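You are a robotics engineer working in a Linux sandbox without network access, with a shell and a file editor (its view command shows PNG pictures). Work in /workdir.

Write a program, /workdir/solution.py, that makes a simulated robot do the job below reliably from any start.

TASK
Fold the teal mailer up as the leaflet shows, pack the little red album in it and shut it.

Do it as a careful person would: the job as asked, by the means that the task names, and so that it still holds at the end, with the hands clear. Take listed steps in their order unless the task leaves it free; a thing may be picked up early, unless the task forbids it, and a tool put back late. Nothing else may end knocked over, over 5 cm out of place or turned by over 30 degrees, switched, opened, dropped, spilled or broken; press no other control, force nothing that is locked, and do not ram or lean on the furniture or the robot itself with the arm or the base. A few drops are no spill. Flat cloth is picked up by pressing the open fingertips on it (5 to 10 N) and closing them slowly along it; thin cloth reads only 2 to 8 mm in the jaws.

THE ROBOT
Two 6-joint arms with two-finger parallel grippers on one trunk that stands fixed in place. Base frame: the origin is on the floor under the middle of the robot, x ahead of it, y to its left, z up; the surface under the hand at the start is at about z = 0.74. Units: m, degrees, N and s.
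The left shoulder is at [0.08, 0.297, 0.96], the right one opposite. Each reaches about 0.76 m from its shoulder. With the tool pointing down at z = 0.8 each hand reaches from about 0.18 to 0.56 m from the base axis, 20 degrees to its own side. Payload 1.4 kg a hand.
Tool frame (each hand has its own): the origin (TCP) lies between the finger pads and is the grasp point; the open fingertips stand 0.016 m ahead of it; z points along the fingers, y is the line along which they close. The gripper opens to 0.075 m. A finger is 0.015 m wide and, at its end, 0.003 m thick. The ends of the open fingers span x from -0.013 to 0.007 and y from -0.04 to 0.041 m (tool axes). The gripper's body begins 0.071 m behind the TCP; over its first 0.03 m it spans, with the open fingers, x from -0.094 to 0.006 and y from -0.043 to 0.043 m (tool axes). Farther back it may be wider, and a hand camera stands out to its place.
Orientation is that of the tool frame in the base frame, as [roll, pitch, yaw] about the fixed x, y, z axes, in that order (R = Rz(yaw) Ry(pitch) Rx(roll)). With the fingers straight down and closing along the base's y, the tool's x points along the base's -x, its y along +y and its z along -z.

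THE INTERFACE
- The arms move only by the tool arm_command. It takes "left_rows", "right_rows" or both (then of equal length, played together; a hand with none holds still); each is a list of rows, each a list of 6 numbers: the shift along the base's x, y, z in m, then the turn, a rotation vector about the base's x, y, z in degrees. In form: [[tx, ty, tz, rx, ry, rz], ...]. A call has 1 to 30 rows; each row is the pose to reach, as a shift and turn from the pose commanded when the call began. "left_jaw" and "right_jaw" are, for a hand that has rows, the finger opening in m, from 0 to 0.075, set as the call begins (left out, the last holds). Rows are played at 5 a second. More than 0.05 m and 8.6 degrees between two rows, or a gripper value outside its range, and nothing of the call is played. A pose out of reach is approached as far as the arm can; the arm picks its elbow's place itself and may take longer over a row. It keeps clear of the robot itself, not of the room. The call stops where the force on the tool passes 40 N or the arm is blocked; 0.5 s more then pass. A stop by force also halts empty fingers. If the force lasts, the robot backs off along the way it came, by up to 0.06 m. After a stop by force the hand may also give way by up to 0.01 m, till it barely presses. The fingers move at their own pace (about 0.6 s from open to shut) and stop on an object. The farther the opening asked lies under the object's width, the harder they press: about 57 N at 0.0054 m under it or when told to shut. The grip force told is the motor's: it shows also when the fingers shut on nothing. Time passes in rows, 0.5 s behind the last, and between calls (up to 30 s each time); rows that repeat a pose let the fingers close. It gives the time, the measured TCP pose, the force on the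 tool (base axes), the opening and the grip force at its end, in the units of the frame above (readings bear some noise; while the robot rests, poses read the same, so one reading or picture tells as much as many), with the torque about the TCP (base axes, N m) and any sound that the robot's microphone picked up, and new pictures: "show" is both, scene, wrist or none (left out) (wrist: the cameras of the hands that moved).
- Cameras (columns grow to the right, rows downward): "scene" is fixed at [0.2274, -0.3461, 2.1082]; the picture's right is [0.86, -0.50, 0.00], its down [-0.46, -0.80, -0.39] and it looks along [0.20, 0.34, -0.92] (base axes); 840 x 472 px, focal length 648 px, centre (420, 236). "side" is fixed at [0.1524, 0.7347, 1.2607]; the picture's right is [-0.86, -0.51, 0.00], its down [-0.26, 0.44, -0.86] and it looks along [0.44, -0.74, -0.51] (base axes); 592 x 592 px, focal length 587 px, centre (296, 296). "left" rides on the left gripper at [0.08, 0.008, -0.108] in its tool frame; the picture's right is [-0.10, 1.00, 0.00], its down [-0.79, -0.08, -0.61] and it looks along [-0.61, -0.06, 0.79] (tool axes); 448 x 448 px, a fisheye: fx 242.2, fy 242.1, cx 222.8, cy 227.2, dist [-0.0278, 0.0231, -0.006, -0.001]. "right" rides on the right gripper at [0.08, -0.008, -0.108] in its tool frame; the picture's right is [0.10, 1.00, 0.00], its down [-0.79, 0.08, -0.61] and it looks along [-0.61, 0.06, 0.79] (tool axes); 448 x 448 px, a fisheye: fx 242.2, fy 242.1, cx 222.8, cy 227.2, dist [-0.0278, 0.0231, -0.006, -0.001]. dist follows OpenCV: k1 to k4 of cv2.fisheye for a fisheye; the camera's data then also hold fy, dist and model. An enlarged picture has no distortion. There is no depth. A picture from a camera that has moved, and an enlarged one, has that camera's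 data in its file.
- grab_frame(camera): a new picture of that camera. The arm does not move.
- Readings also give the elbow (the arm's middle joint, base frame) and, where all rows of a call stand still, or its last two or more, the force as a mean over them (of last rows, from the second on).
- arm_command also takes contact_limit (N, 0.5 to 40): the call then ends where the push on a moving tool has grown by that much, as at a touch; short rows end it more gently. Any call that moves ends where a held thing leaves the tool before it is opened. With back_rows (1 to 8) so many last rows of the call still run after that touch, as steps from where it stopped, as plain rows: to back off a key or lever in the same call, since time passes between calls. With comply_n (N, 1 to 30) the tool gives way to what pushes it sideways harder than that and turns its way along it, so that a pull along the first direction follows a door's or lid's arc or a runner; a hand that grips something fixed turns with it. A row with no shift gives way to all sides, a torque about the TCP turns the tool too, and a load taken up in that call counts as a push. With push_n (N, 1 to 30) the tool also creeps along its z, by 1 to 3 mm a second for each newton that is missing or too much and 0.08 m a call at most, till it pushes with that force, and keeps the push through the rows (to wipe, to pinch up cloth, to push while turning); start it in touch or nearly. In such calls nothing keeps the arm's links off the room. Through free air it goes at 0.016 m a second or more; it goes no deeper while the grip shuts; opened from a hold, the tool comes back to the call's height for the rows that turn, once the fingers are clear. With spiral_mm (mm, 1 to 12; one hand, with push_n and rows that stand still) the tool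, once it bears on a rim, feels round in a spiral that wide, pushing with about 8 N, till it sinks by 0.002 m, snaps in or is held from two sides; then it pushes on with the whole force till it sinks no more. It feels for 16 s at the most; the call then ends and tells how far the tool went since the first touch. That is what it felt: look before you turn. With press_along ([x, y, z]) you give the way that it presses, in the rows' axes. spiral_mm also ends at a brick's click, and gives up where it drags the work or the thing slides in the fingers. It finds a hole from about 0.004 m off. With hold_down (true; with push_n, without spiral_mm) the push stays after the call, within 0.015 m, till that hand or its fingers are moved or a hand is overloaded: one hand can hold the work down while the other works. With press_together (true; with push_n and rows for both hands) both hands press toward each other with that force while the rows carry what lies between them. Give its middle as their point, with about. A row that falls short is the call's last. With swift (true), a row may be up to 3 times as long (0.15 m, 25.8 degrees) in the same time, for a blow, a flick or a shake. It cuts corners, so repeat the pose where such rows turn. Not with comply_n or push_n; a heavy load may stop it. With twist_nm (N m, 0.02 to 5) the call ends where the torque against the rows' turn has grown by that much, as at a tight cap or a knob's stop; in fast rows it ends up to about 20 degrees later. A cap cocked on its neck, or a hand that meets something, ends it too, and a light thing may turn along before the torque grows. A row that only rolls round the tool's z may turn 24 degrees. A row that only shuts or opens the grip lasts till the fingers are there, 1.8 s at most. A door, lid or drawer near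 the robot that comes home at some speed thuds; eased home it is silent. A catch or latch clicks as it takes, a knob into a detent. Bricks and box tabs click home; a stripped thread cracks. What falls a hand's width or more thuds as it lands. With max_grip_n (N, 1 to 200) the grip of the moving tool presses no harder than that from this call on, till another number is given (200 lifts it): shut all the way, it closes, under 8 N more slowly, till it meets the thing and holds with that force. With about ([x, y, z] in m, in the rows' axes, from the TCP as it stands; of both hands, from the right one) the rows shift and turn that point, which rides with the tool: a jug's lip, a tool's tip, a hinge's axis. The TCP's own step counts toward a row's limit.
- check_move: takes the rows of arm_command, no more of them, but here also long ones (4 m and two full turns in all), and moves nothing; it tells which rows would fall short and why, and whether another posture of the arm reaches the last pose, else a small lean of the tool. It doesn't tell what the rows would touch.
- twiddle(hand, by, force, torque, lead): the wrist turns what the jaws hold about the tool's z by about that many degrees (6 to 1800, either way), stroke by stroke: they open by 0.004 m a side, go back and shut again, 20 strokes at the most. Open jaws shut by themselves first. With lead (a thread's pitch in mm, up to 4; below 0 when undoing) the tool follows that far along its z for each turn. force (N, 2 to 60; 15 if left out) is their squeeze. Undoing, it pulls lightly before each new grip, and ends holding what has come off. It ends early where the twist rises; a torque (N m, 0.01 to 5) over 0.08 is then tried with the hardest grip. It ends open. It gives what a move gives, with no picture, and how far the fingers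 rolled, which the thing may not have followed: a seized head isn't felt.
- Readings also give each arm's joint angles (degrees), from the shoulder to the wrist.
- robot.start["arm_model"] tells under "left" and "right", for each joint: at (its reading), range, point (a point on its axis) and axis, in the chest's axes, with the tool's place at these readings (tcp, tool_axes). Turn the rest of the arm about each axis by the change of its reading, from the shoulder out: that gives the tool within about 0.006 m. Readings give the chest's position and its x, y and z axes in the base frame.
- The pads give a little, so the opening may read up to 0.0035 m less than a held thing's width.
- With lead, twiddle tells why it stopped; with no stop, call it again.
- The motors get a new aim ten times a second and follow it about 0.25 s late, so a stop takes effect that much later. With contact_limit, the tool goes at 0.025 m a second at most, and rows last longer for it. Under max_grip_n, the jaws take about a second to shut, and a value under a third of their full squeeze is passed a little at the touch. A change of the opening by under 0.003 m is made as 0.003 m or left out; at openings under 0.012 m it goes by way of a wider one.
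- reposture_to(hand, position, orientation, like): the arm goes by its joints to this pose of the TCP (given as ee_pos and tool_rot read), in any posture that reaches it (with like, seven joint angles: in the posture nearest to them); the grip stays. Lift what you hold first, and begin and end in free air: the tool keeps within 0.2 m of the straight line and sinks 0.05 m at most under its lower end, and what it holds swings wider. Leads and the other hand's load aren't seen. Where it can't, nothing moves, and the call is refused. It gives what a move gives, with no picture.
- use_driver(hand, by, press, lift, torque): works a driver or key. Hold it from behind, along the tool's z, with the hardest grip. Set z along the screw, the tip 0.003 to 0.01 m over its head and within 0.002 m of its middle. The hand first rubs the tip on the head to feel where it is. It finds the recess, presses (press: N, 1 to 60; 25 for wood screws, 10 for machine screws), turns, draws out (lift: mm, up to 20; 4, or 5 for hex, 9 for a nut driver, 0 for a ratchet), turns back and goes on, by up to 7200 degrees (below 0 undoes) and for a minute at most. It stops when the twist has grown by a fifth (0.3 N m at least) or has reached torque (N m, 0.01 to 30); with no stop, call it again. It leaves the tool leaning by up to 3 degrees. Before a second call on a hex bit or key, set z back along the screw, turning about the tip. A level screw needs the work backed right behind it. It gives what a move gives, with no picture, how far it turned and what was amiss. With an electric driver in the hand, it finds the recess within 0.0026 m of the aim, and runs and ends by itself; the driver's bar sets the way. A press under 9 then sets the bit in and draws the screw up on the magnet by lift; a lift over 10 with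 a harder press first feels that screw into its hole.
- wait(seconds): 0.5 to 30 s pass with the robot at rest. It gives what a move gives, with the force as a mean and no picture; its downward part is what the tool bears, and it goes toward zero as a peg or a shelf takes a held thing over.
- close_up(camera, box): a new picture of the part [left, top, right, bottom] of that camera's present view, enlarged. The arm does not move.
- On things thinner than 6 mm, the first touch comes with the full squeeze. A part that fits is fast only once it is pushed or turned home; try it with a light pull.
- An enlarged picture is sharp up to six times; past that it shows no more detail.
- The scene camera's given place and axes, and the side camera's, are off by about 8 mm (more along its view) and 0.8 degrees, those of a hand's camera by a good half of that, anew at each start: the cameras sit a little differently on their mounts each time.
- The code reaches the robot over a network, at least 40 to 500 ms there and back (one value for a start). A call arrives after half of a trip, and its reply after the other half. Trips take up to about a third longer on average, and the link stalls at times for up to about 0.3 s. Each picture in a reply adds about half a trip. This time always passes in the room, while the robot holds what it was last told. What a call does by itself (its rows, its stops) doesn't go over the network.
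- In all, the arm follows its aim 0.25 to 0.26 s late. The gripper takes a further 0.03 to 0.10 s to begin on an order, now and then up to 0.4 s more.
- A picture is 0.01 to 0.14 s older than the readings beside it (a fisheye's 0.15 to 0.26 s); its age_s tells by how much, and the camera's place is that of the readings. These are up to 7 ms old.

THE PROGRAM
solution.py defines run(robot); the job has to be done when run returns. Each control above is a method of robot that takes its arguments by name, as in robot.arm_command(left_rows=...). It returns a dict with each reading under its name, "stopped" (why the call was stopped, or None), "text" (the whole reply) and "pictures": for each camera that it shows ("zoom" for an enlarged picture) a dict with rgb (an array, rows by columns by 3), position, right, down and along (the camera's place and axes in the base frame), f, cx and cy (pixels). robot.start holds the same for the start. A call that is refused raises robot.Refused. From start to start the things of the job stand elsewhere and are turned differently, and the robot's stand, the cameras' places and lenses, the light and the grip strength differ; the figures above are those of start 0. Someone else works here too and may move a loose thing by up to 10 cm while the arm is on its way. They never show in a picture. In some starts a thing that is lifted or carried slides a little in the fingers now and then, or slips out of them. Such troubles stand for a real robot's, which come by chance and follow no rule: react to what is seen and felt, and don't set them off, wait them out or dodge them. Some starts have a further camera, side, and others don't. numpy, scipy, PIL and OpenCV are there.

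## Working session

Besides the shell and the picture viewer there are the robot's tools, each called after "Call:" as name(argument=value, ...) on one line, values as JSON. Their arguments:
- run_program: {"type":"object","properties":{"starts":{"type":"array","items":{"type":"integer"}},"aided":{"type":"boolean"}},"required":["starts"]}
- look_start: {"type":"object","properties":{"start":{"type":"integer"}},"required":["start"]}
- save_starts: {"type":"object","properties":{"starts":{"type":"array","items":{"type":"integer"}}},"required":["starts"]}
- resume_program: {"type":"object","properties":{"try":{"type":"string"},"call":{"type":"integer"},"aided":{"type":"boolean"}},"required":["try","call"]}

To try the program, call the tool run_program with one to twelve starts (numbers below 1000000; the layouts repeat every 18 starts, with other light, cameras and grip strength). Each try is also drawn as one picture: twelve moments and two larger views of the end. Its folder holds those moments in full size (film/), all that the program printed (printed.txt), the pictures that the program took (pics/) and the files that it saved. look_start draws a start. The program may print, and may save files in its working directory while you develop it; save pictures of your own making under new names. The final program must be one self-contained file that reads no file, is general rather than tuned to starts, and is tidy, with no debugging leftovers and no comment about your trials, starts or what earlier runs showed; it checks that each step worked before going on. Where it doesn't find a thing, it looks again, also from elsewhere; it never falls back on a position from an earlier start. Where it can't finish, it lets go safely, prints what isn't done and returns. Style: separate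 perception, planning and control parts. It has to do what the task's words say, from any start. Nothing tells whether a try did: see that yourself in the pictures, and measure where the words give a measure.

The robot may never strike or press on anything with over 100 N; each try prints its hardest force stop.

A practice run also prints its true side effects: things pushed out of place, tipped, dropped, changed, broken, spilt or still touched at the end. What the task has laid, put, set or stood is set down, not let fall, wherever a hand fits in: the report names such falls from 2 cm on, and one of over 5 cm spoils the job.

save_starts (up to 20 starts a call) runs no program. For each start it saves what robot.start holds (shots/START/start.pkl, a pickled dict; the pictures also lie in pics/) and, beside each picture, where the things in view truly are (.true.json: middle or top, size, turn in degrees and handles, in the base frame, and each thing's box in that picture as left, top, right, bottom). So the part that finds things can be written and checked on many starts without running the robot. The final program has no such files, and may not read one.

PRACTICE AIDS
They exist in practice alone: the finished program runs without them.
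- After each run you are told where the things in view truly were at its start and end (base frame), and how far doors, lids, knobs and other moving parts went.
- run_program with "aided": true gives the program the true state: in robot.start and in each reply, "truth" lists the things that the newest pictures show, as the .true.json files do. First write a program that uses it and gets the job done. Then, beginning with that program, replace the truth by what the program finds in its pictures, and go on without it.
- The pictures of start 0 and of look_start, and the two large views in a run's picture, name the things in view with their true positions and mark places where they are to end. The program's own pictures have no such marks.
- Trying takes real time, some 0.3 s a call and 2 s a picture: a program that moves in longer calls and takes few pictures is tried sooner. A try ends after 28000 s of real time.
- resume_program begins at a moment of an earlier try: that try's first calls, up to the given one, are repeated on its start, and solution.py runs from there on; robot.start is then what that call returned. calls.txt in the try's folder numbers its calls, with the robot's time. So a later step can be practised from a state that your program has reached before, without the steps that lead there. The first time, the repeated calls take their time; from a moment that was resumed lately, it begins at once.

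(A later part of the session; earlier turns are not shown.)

View /tmp/m0.png

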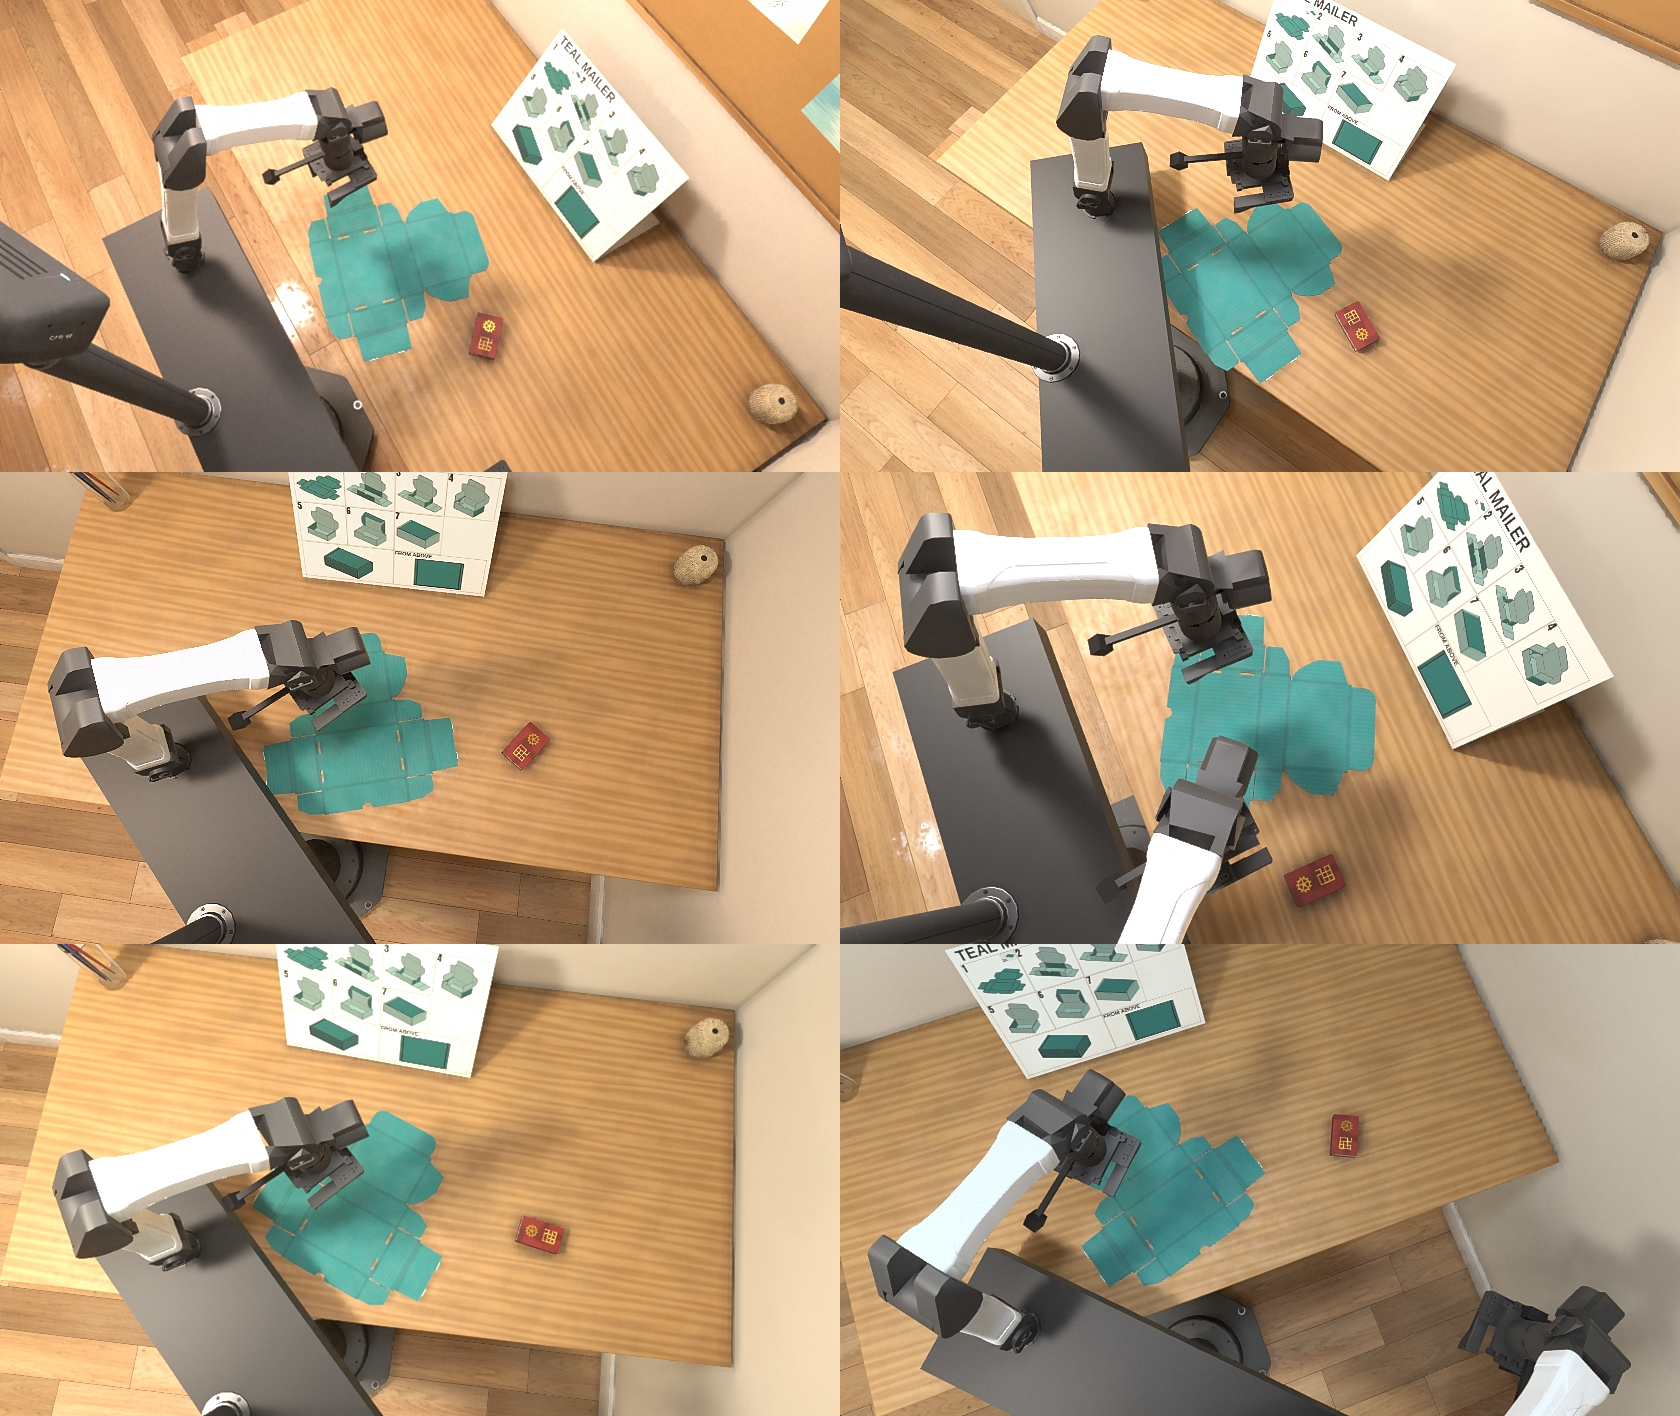

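View /tmp/m1.png

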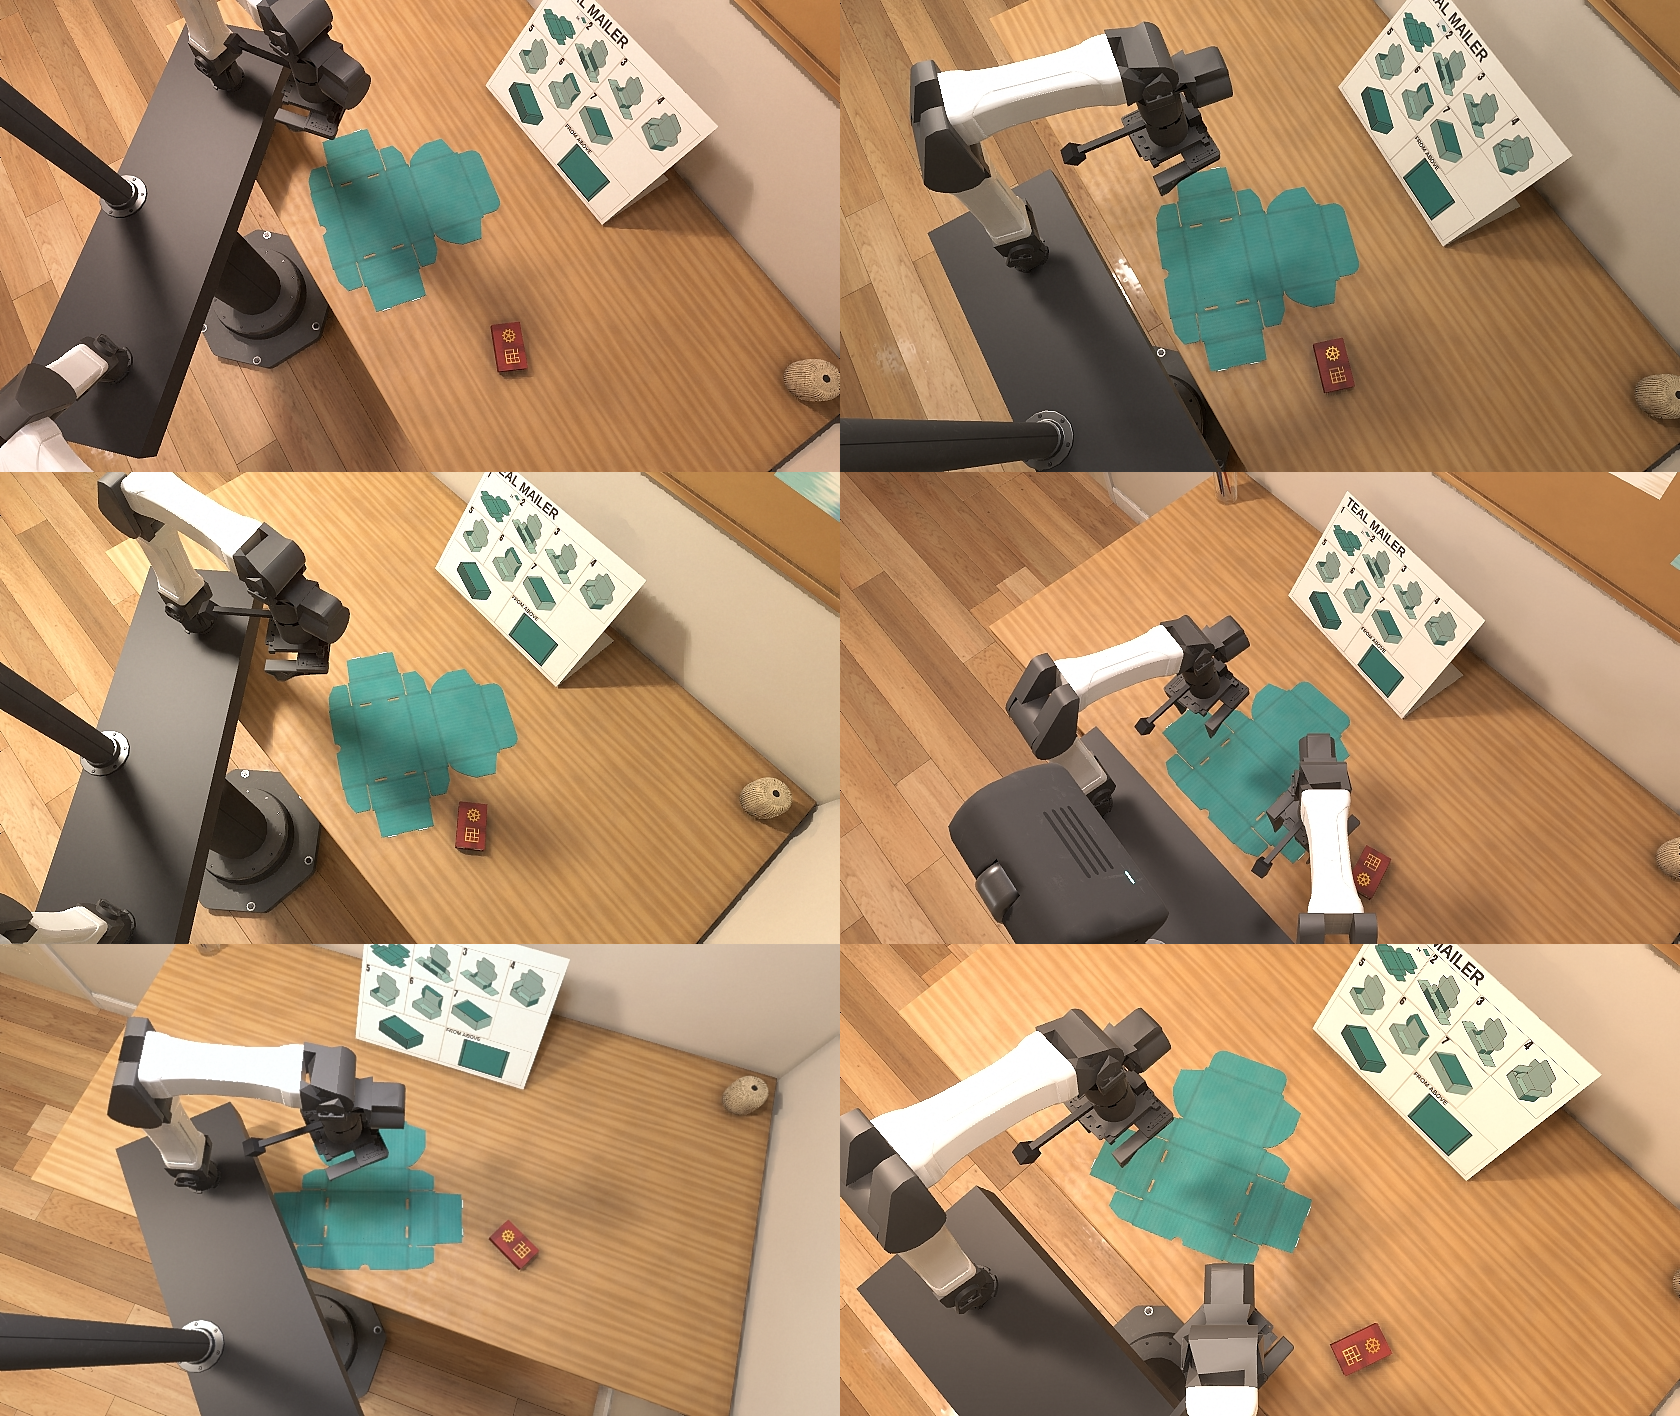

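View /tmp/m2.png

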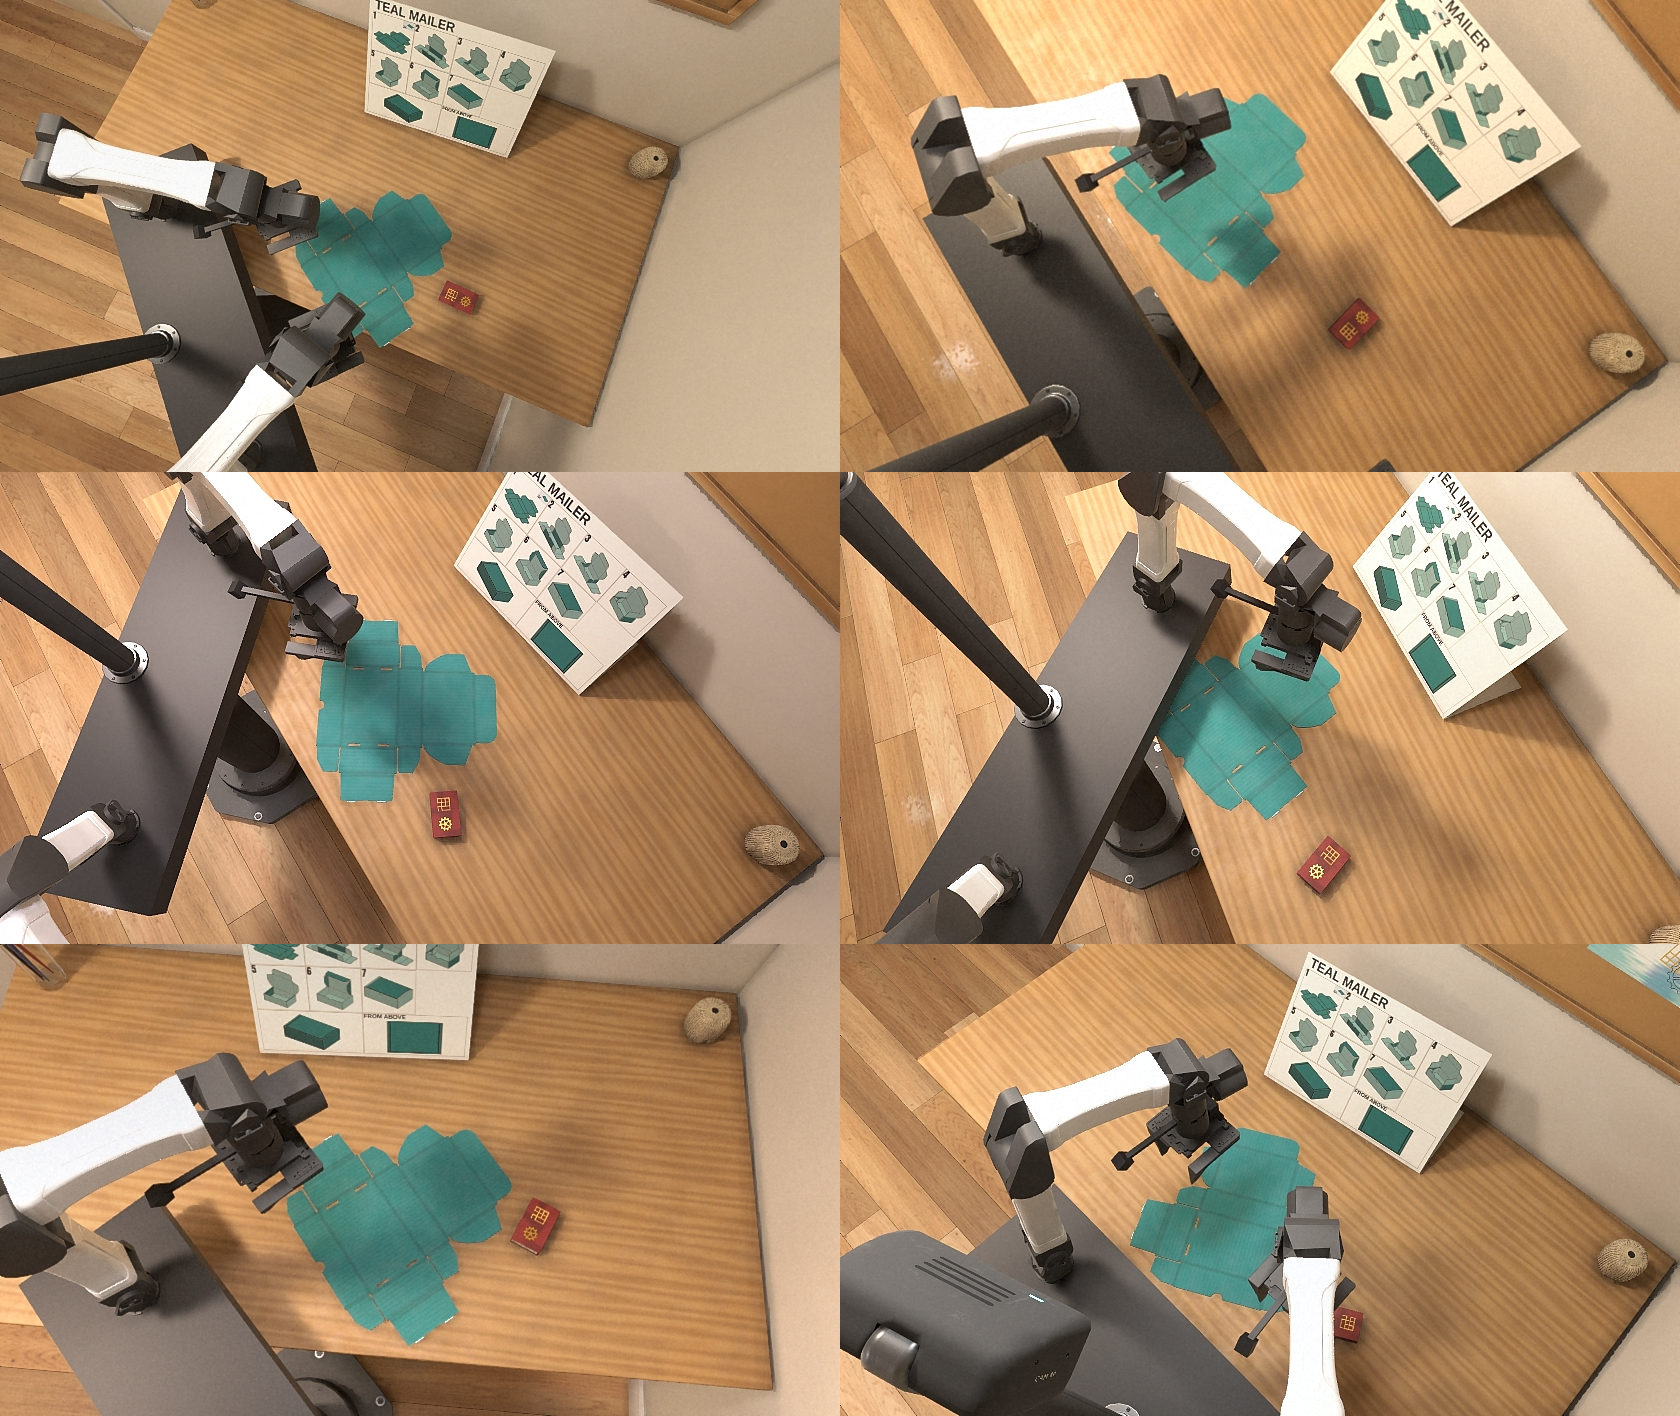

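```bash
cd /workdir; cat > solution.py <<'EOF'
import numpy as np
def run(robot):
    print([a for a in dir(robot) if not a.startswith('_')])
    print(robot.start.keys())
    r=robot.close_up(camera='scene', box=[485,20,695,270]); print(r['text'])
    for b in ([520,50,600,130],[570,80,650,160],[600,130,680,210],[495,80,575,160],[540,110,620,190],[540,170,620,250]):
        r=robot.close_up(camera='scene', box=b)
    r=robot.close_up(camera='side', box=[0,90,230,340])
    r=robot.close_up(camera='side', box=[0,130,110,260])
    r=robot.close_up(camera='side', box=[70,110,180,230])
    r=robot.close_up(camera='side', box=[40,200,210,330])
    r=robot.arm_command(left_rows=[[0,0.02*i,0.005*i,0,0,0] for i in range(1,13)],show='both'); print(r['text'])
    r=robot.close_up(camera='scene', box=[295,175,500,375]); print(r['text'])
    r=robot.close_up(camera='scene', box=[310,280,420,370])
    r=robot.close_up(camera='side', box=[210,280,510,500])
    r=robot.close_up(camera='side', box=[230,380,360,490])
    import os; print(os.getcwd())
EOF
```

```text
(no output)
```

Call:
run_program(starts=[0], aided=true)

```text
start 0: the program ran to its end; ended at 4 s after 16 calls; force stops 0; side effects: none; picture: runs/002_start0/film.png
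truly, at the start (base frame, m): teal mailer middle [0.379, 0.133, 0.741], turned -105.0 degrees; little red album middle [0.526, -0.137, 0.751], turned -45.0 degrees; teal mailer inside top [0.383, 0.132, 0.743], turned -105.0 degrees; teal mailer left front ear middle [0.328, 0.267, 0.741], turned to -0.0 degrees (shut 90.0, open 0.0); teal mailer left outer wall middle [0.41, 0.249, 0.741], turned to -0.0 degrees (shut 90.0, open 0.0); teal mailer left wall top middle [0.418, 0.278, 0.741], turned to 0.0 degrees (shut 90.0, open 0.0); teal mailer left inner wall middle [0.426, 0.306, 0.741], turned to 0.0 degrees (shut 90.0, open 0.0); teal mailer front wall middle [0.297, 0.156, 0.741], turned to 0.0 degrees (shut 90.0, open 0.0); teal mailer left back ear middle [0.491, 0.223, 0.741], turned to 0.0 degrees (shut 90.0, open 0.0); teal mailer back wall middle [0.462, 0.111, 0.741], turned to -0.0 degrees (shut 90.0, open 0.0); teal mailer left lid wing middle [0.571, 0.186, 0.741], turned to 0.0 degrees (shut 90.0, open 0.0); teal mailer right front ear middle [0.267, 0.044, 0.741], turned to -0.0 degrees (shut 90.0, open 0.0); teal mailer right outer wall middle [0.347, 0.018, 0.741], turned to -0.0 degrees (shut 90.0, open 0.0); teal mailer lid middle [0.542, 0.089, 0.741], turned to -0.0 degrees (shut 90.0, open 0.0); teal mailer right back ear middle [0.43, 0.0, 0.741], turned to 0.0 degrees (shut 90.0, open 0.0); teal mailer right wall top middle [0.339, -0.011, 0.741], turned to 0.0 degrees (shut 90.0, open 0.0)
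truly, at the end (base frame, m): teal mailer middle [0.379, 0.133, 0.741], turned -105.0 degrees; little red album middle [0.526, -0.137, 0.751], turned -45.0 degrees; teal mailer inside top [0.383, 0.132, 0.743], turned -105.0 degrees; teal mailer left inner wall middle [0.426, 0.306, 0.741], turned to 0.0 degrees (shut 90.0, open 0.0); teal mailer left wall top middle [0.418, 0.278, 0.741], turned to 0.0 degrees (shut 90.0, open 0.0); teal mailer left front ear middle [0.328, 0.267, 0.741], turned to -0.0 degrees (shut 90.0, open 0.0); teal mailer left outer wall middle [0.41, 0.249, 0.741], turned to -0.0 degrees (shut 90.0, open 0.0); teal mailer left back ear middle [0.491, 0.223, 0.741], turned to 0.0 degrees (shut 90.0, open 0.0); teal mailer front wall middle [0.297, 0.156, 0.741], turned to 0.0 degrees (shut 90.0, open 0.0); teal mailer right inner wall middle [0.332, -0.039, 0.741], turned to 0.0 degrees (shut 90.0, open 0.0); teal mailer left lid wing middle [0.571, 0.186, 0.741], turned to 0.0 degrees (shut 90.0, open 0.0)
truly, parts that move: teal mailer left front ear turns from 90 (shut) to 0 (open) degrees: -0 at the start, -0 to -0 on the way, -0 at the end; teal mailer left outer wall turns from 90 (shut) to 0 (open) degrees: -0 at the start, -0 to -0 on the way, -0 at the end; teal mailer left wall top turns from 90 (shut) to 0 (open) degrees: 0 at the start, 0 to 0 on the way, 0 at the end; teal mailer left inner wall turns from 90 (shut) to 0 (open) degrees: 0 at the start, 0 to 0 on the way, 0 at the end; teal mailer front wall turns from 90 (shut) to 0 (open) degrees: 0 at the start, 0 to 0 on the way, 0 at the end; teal mailer left back ear turns from 90 (shut) to 0 (open) degrees: 0 at the start, 0 to 0 on the way, 0 at the end; teal mailer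 back wall turns from 90 (shut) to 0 (open) degrees: -0 at the start, -0 to -0 on the way, -0 at the end; teal mailer left lid wing turns from 90 (shut) to 0 (open) degrees: 0 at the start, 0 to 0 on the way, 0 at the end
['Refused', 'start']
dict_keys(['stopped', 'text', 'time', 'left_ee_pos', 'left_tool_rot', 'left_contact_force', 'left_torque', 'left_grip_width', 'left_gripper_force', 'left_joint angles', 'left_elbow', 'right_ee_pos', 'right_tool_rot', 'right_contact_force', 'right_torque', 'right_grip_width', 'right_gripper_force', 'right_joint angles', 'right_elbow', 'chest position', 'chest axes', 'truth', 'pictures', 'arm_model'])
1.89 times; it has an f, cx and cy of its own
time: 3.9
left_ee_pos: [0.3644, 0.4747, 1.009]
left_tool_rot: [178.8, 0.6, -179.7]
left_contact_force: [-2.6, -1.6, -1.7]
left_torque: [0.02, 0.02, 0.07]
left_grip_width: 0.0749
left_gripper_force: 0.0
left_joint angles: [-26.3, 26.8, 0.0, 64.6, 87.5, 90.8, -26.0]
left_elbow: [0.184, 0.3619, 1.1959]
left hand out of reach, approached as far as the arm can: row 12 (row 12: joint 4 at its end (1 is at the shoulder); short by 0.018 m and 0.0 degrees)
right_ee_pos: [0.2854, -0.4302, 0.9482]
right_tool_rot: [-180.0, -1.0, 179.3]
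right_contact_force: [0.0, 0.9, 0.6]
right_torque: [0.0, 0.02, -0.02]
right_grip_width: 0.0749
right_gripper_force: 0.0
right_joint angles: [-25.7, 7.3, 0.0, 104.3, 69.4, 90.4, -25.0]
right_elbow: [0.1078, -0.3229, 1.222]
left joints allow a turn about the tool's z of: [90.0, -150.0]
chest position: [-0.0001, 0.0, 0.96]
chest axes: [[1.0, 0.0, 0.0], [0.0, 1.0, 0.0], [0.0, 0.0, 1.0]]
2.36 times; it has an f, cx and cy of its own
/workdir/runs/002_start0
```

```bash
cd /workdir/runs/002_start0; ls . pics film; cat calls.txt; python3 -c "
import cv2,glob
for f in sorted(glob.glob('pics/*.png')): print(f,cv2.imread(f).shape)"
```

```text
.:
calls.txt
film
film.png
pics
printed.txt
solution.py

film:
00_0s.png
01_0s.png
02_0s.png
03_4s.png
04_4s.png
05_4s.png
06_4s.png
07_4s.png
08_4s.png
09_4s.png
10_4s.png
11_4s.png

pics:
000_left.json
000_left.png
000_right.json
000_right.png
000_scene.json
000_scene.png
000_side.json
000_side.png
001_zoom.json
001_zoom.png
002_zoom.json
002_zoom.png
003_zoom.json
003_zoom.png
004_zoom.json
004_zoom.png
005_zoom.json
005_zoom.png
006_zoom.json
006_zoom.png
007_zoom.json
007_zoom.png
008_zoom.json
008_zoom.png
009_zoom.json
009_zoom.png
010_zoom.json
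010_zoom.png
011_zoom.json
011_zoom.png
012_left.json
012_left.png
012_scene.json
012_scene.png
013_zoom.json
013_zoom.png
014_zoom.json
014_zoom.png
015_zoom.json
015_zoom.png
016_zoom.json
016_zoom.png
1 0.1 s close_up
2 0.2 s close_up
3 0.2 s close_up
4 0.3 s close_up
5 0.4 s close_up
6 0.5 s close_up
7 0.6 s close_up
8 0.7 s close_up
9 0.7 s close_up
10 0.8 s close_up
11 0.9 s close_up
12 3.9 s arm_command
13 4.0 s close_up
14 4.1 s close_up
15 4.2 s close_up
16 4.3 s close_up
pics/000_left.png (448, 448, 3)
pics/000_right.png (448, 448, 3)
pics/000_scene.png (472, 840, 3)
pics/000_side.png (592, 592, 3)
pics/001_zoom.png (472, 840, 3)
pics/002_zoom.png (472, 840, 3)
pics/003_zoom.png (472, 840, 3)
pics/004_zoom.png (472, 840, 3)
pics/005_zoom.png (472, 840, 3)
pics/006_zoom.png (472, 840, 3)
pics/007_zoom.png (472, 840, 3)
pics/008_zoom.png (592, 592, 3)
pics/009_zoom.png (592, 592, 3)
pics/010_zoom.png (592, 592, 3)
pics/011_zoom.png (592, 592, 3)
pics/012_left.png (448, 448, 3)
pics/012_scene.png (472, 840, 3)
pics/013_zoom.png (472, 840, 3)
pics/014_zoom.png (472, 840, 3)
pics/015_zoom.png (592, 592, 3)
pics/016_zoom.png (592, 592, 3)
```

```bash
cd /workdir/runs/002_start0; python3 -c "
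import cv2,numpy as np
r=lambda n:cv2.imread(f'pics/{n:03d}_zoom.png')
cv2.imwrite('/tmp/a.png',np.vstack([np.hstack([r(8),r(9)]),np.hstack([r(10),r(11)])]))
cv2.imwrite('/tmp/b.png',np.vstack([np.hstack([r(2),r(3)]),np.hstack([r(4),r(6)])]))
cv2.imwrite('/tmp/c.png',np.vstack([np.hstack([r(13)[:,124:716],r(14)[:,124:716]]),np.hstack([r(15),r(16)])]))
"; cat pics/013_zoom.json
```

```text
{"position": [0.2274, -0.3461, 2.1082], "right": [0.8641, -0.5033, 0.0], "down": [-0.4637, -0.796, -0.389], "along": [0.1958, 0.3362, -0.9212], "f": 1530.2, "cx": 473.1, "cy": 144.0, "age_s": 0.065}
```

View /tmp/a.png

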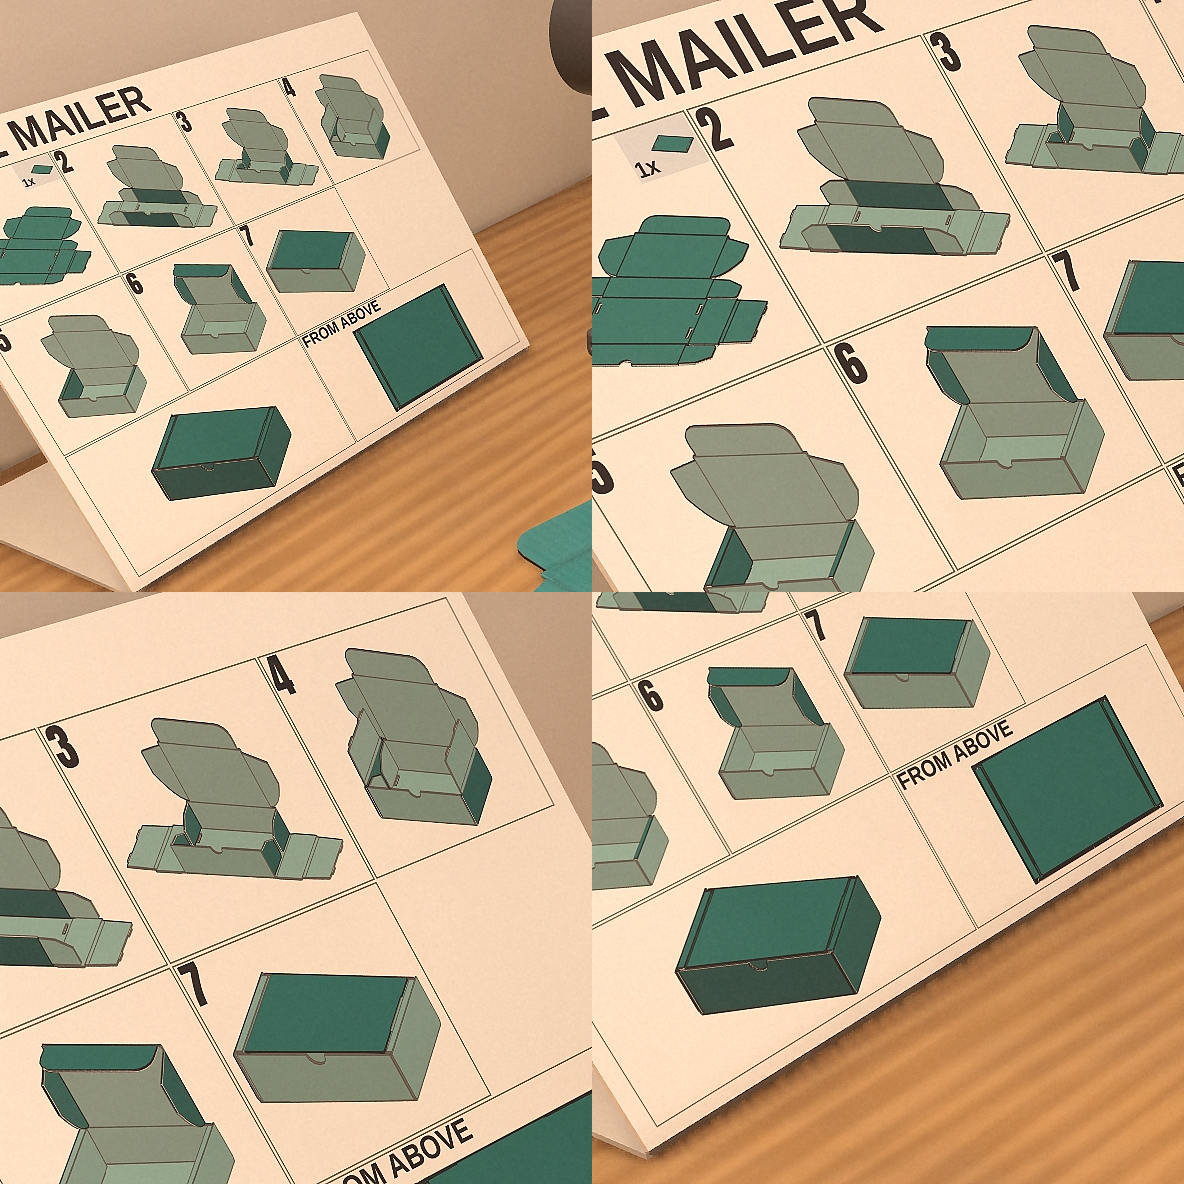

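View /tmp/b.png

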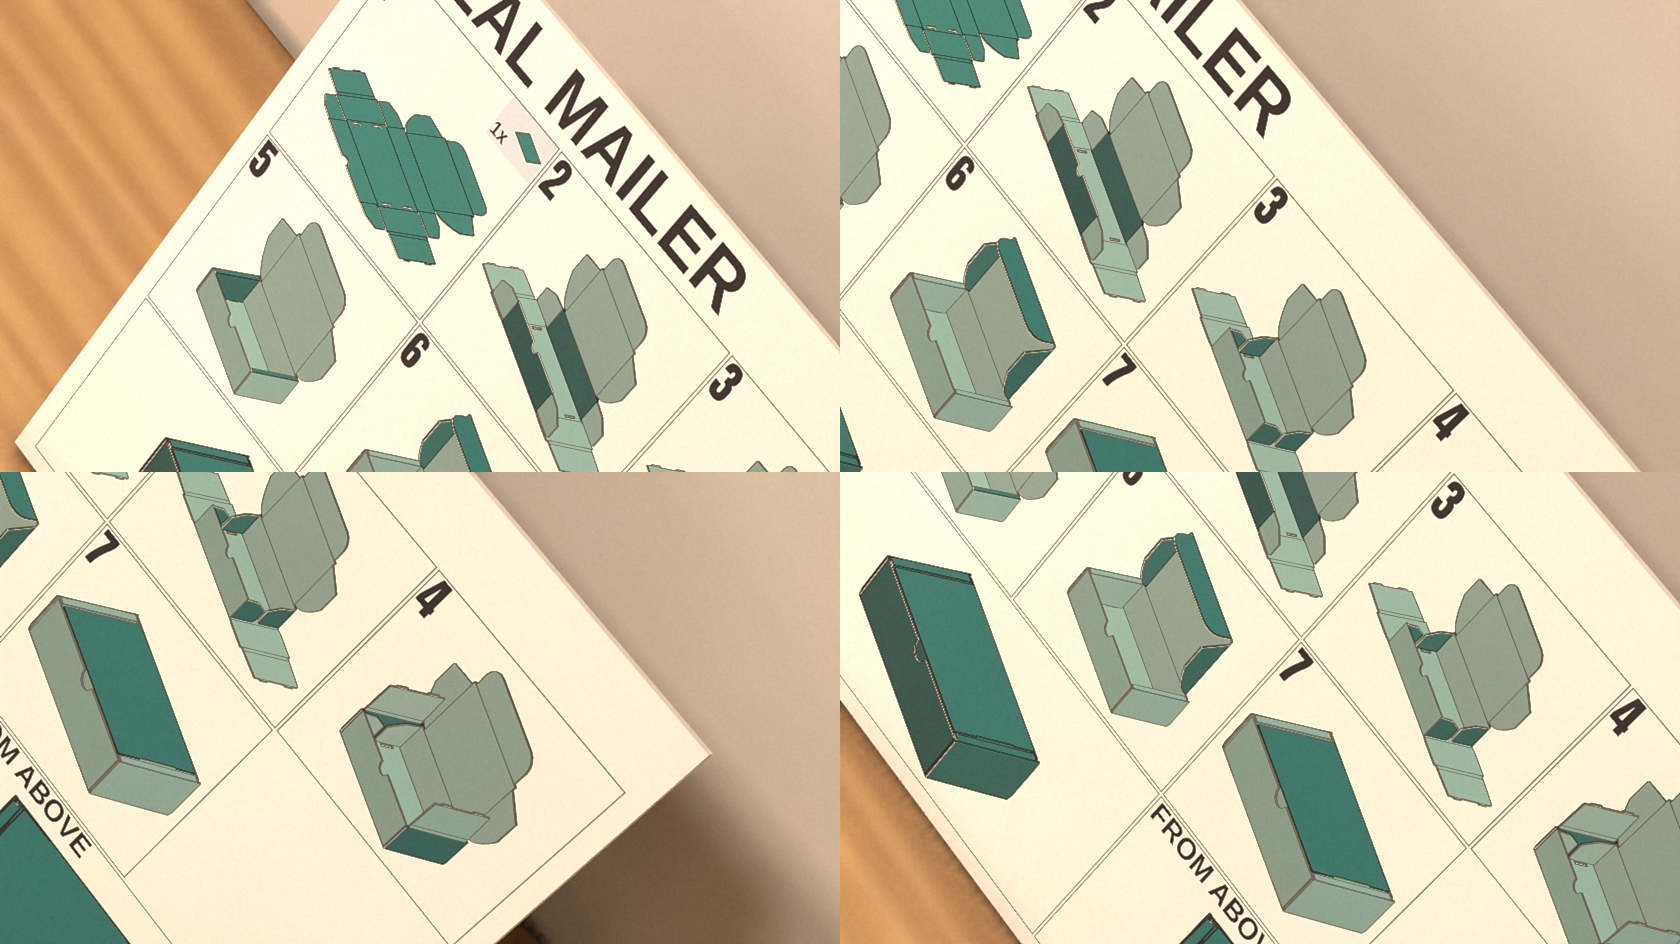

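View /tmp/c.png

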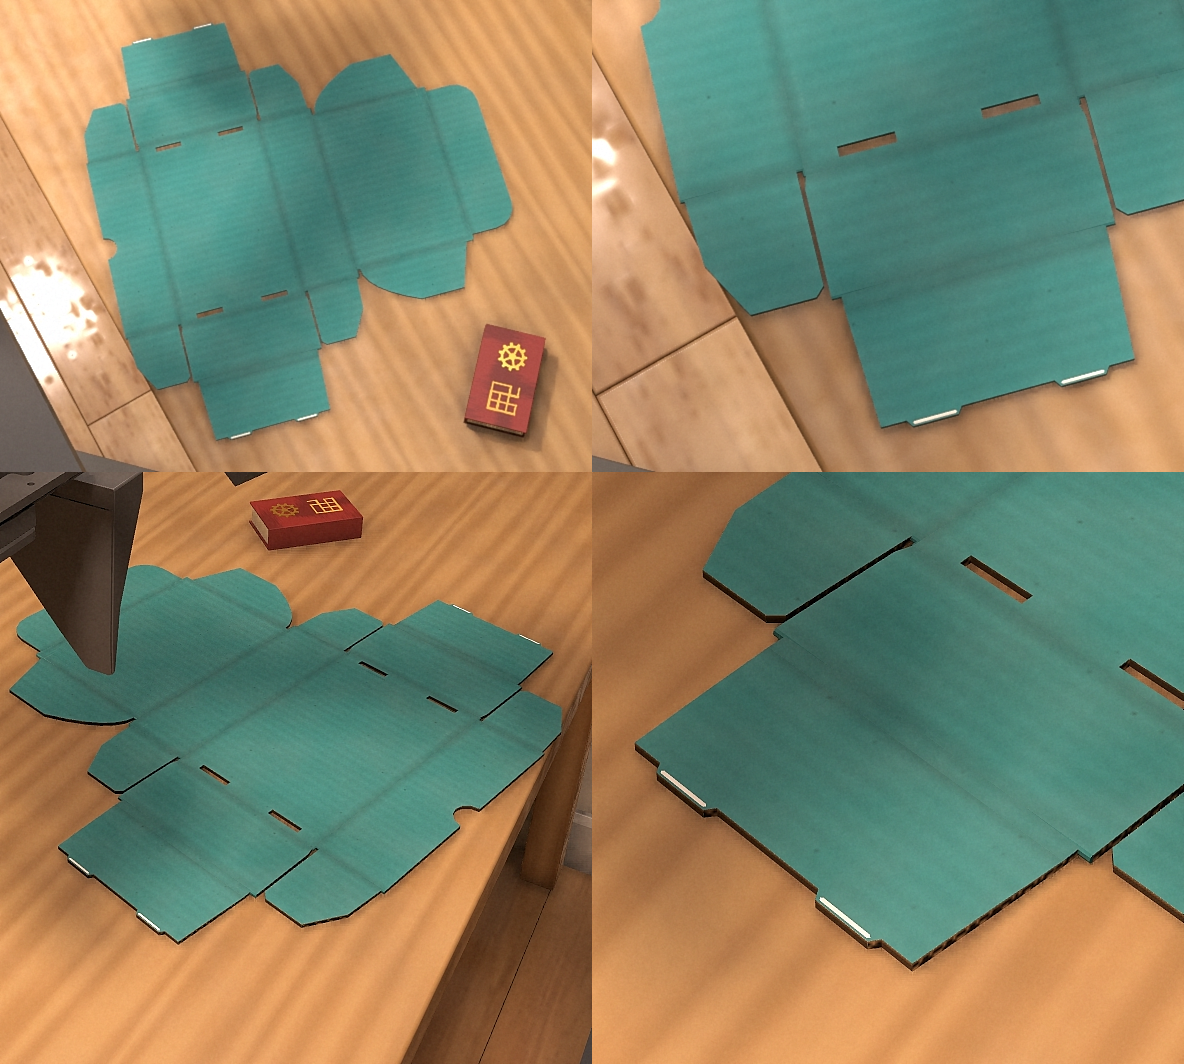

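```bash
mkdir -p /workdir/dev; cd /workdir/dev; cat > rect.py <<'EOF'
import cv2,numpy as np,json
def proj(c,P):
    d=P-np.array(c['position']); 
    x=d@np.array(c['right']);y=d@np.array(c['down']);z=d@np.array(c['along'])
    return np.stack([c['cx']+c['f']*x/z,c['cy']+c['f']*y/z],-1)
c=json.load(open('../runs/002_start0/pics/013_zoom.json')); im=cv2.imread('../runs/002_start0/pics/013_zoom.png')
yaw=np.arctan2(0.043-0.223,0.354-0.403)
print(np.degrees(yaw))
ex=np.array([np.cos(yaw),np.sin(yaw),0]);ey=np.array([-ex[1],ex[0],0])
s=0.0004
X,Y=np.meshgrid(np.arange(-0.24,0.24,s),np.arange(0.31,-0.14,-s))
P=np.array([0.379,0.133,0.743])+X[...,None]*ex+Y[...,None]*ey
uv=proj(c,P).astype(np.float32)
o=cv2.remap(im,uv[...,0],uv[...,1],cv2.INTER_CUBIC)
cv2.imwrite('/tmp/rect.png',o)
import glob,pickle
# hinge data in mailer frame, averaged over the starts
from collections import defaultdict
A=defaultdict(list)
for st in range(18):
    T={}
    for f in glob.glob(f'../shots/{st}/pics/*.true.json'):
        for t in json.load(open(f))['things']: T[t['name']]=t
    m=T['teal mailer']
    a=np.array(T['teal mailer left outer wall']['pivot']) if 'teal mailer left outer wall' in T else None
    ps=[(np.array(T[n]['pivot'][:2]),sg) for n,sg in (('teal mailer left inner wall',-1),('teal mailer right inner wall',1),('teal mailer left wall top',-1),('teal mailer right wall top',1)) if n in T]
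    e=sum(sg*(p-m['centre'][:2]) for p,sg in ps); e/=np.linalg.norm(e)
    R=np.array([e,[-e[1],e[0]]])
    for n,t in T.items():
        if 'pivot' in t:
            A[n].append(np.r_[R@(np.array(t['pivot'][:2])-m['centre'][:2]),R@(np.array(t['centre'][:2])-m['centre'][:2]),R@np.array(t['axis'][:2])])
for n,v in sorted(A.items()): print(n,len(v),np.round(np.mean(v,0)*1000,1))
EOF
python3 rect.py
```

```text
-105.22818133808761
teal mailer back wall 18 [-1.00e-01  5.91e+01  0.00e+00  8.58e+01  1.00e+03 -2.00e-01]
teal mailer front wall 18 [ 1.00e-01 -5.89e+01 -0.00e+00 -8.50e+01 -1.00e+03  2.00e-01]
teal mailer left back ear 18 [-8.980e+01  8.640e+01 -1.158e+02  8.430e+01  2.000e-01  1.000e+03]
teal mailer left front ear 17 [-8.980e+01 -8.620e+01 -1.157e+02 -8.410e+01  3.000e-01  9.999e+02]
teal mailer left inner wall 17 [-1.530e+02  2.000e-01 -1.792e+02  1.000e-01  3.000e-01  9.999e+02]
teal mailer left lid wing 16 [ -82.   168.  -101.2  171.2   -0.   999.8]
teal mailer left outer wall 18 [-9.320e+01  2.000e-01 -1.199e+02  2.000e-01  2.000e-01  1.000e+03]
teal mailer left wall top 18 [-1.464e+02  1.000e-01 -1.498e+02  2.000e-01  2.000e-01  1.000e+03]
teal mailer lid 12 [-0.0000e+00  1.1230e+02  1.0000e-01  1.6960e+02  1.0001e+03 -3.0000e-01]
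teal mailer right back ear 16 [ 8.990e+01  8.640e+01  1.157e+02  8.440e+01  1.000e-01 -1.000e+03]
teal mailer right front ear 13 [ 8.990e+01 -8.610e+01  1.160e+02 -8.420e+01 -4.000e-01 -9.991e+02]
teal mailer right inner wall 10 [ 1.5320e+02  3.0000e-01  1.7940e+02  1.0000e-01 -4.0000e-01 -1.0005e+03]
teal mailer right lid wing 7 [ 8.2000e+01  1.6770e+02  1.0140e+02  1.7120e+02 -6.0000e-01 -1.0014e+03]
teal mailer right outer wall 18 [ 9.340e+01  2.000e-01  1.201e+02  2.000e-01 -2.000e-01 -1.000e+03]
teal mailer right wall top 14 [ 1.464e+02  2.000e-01  1.498e+02  1.000e-01  5.000e-01 -9.998e+02]
teal mailer tuck flap 4 [-0.0000e+00  2.2670e+02 -1.0000e-01  2.5000e+02  1.0026e+03 -1.1000e+00]
```

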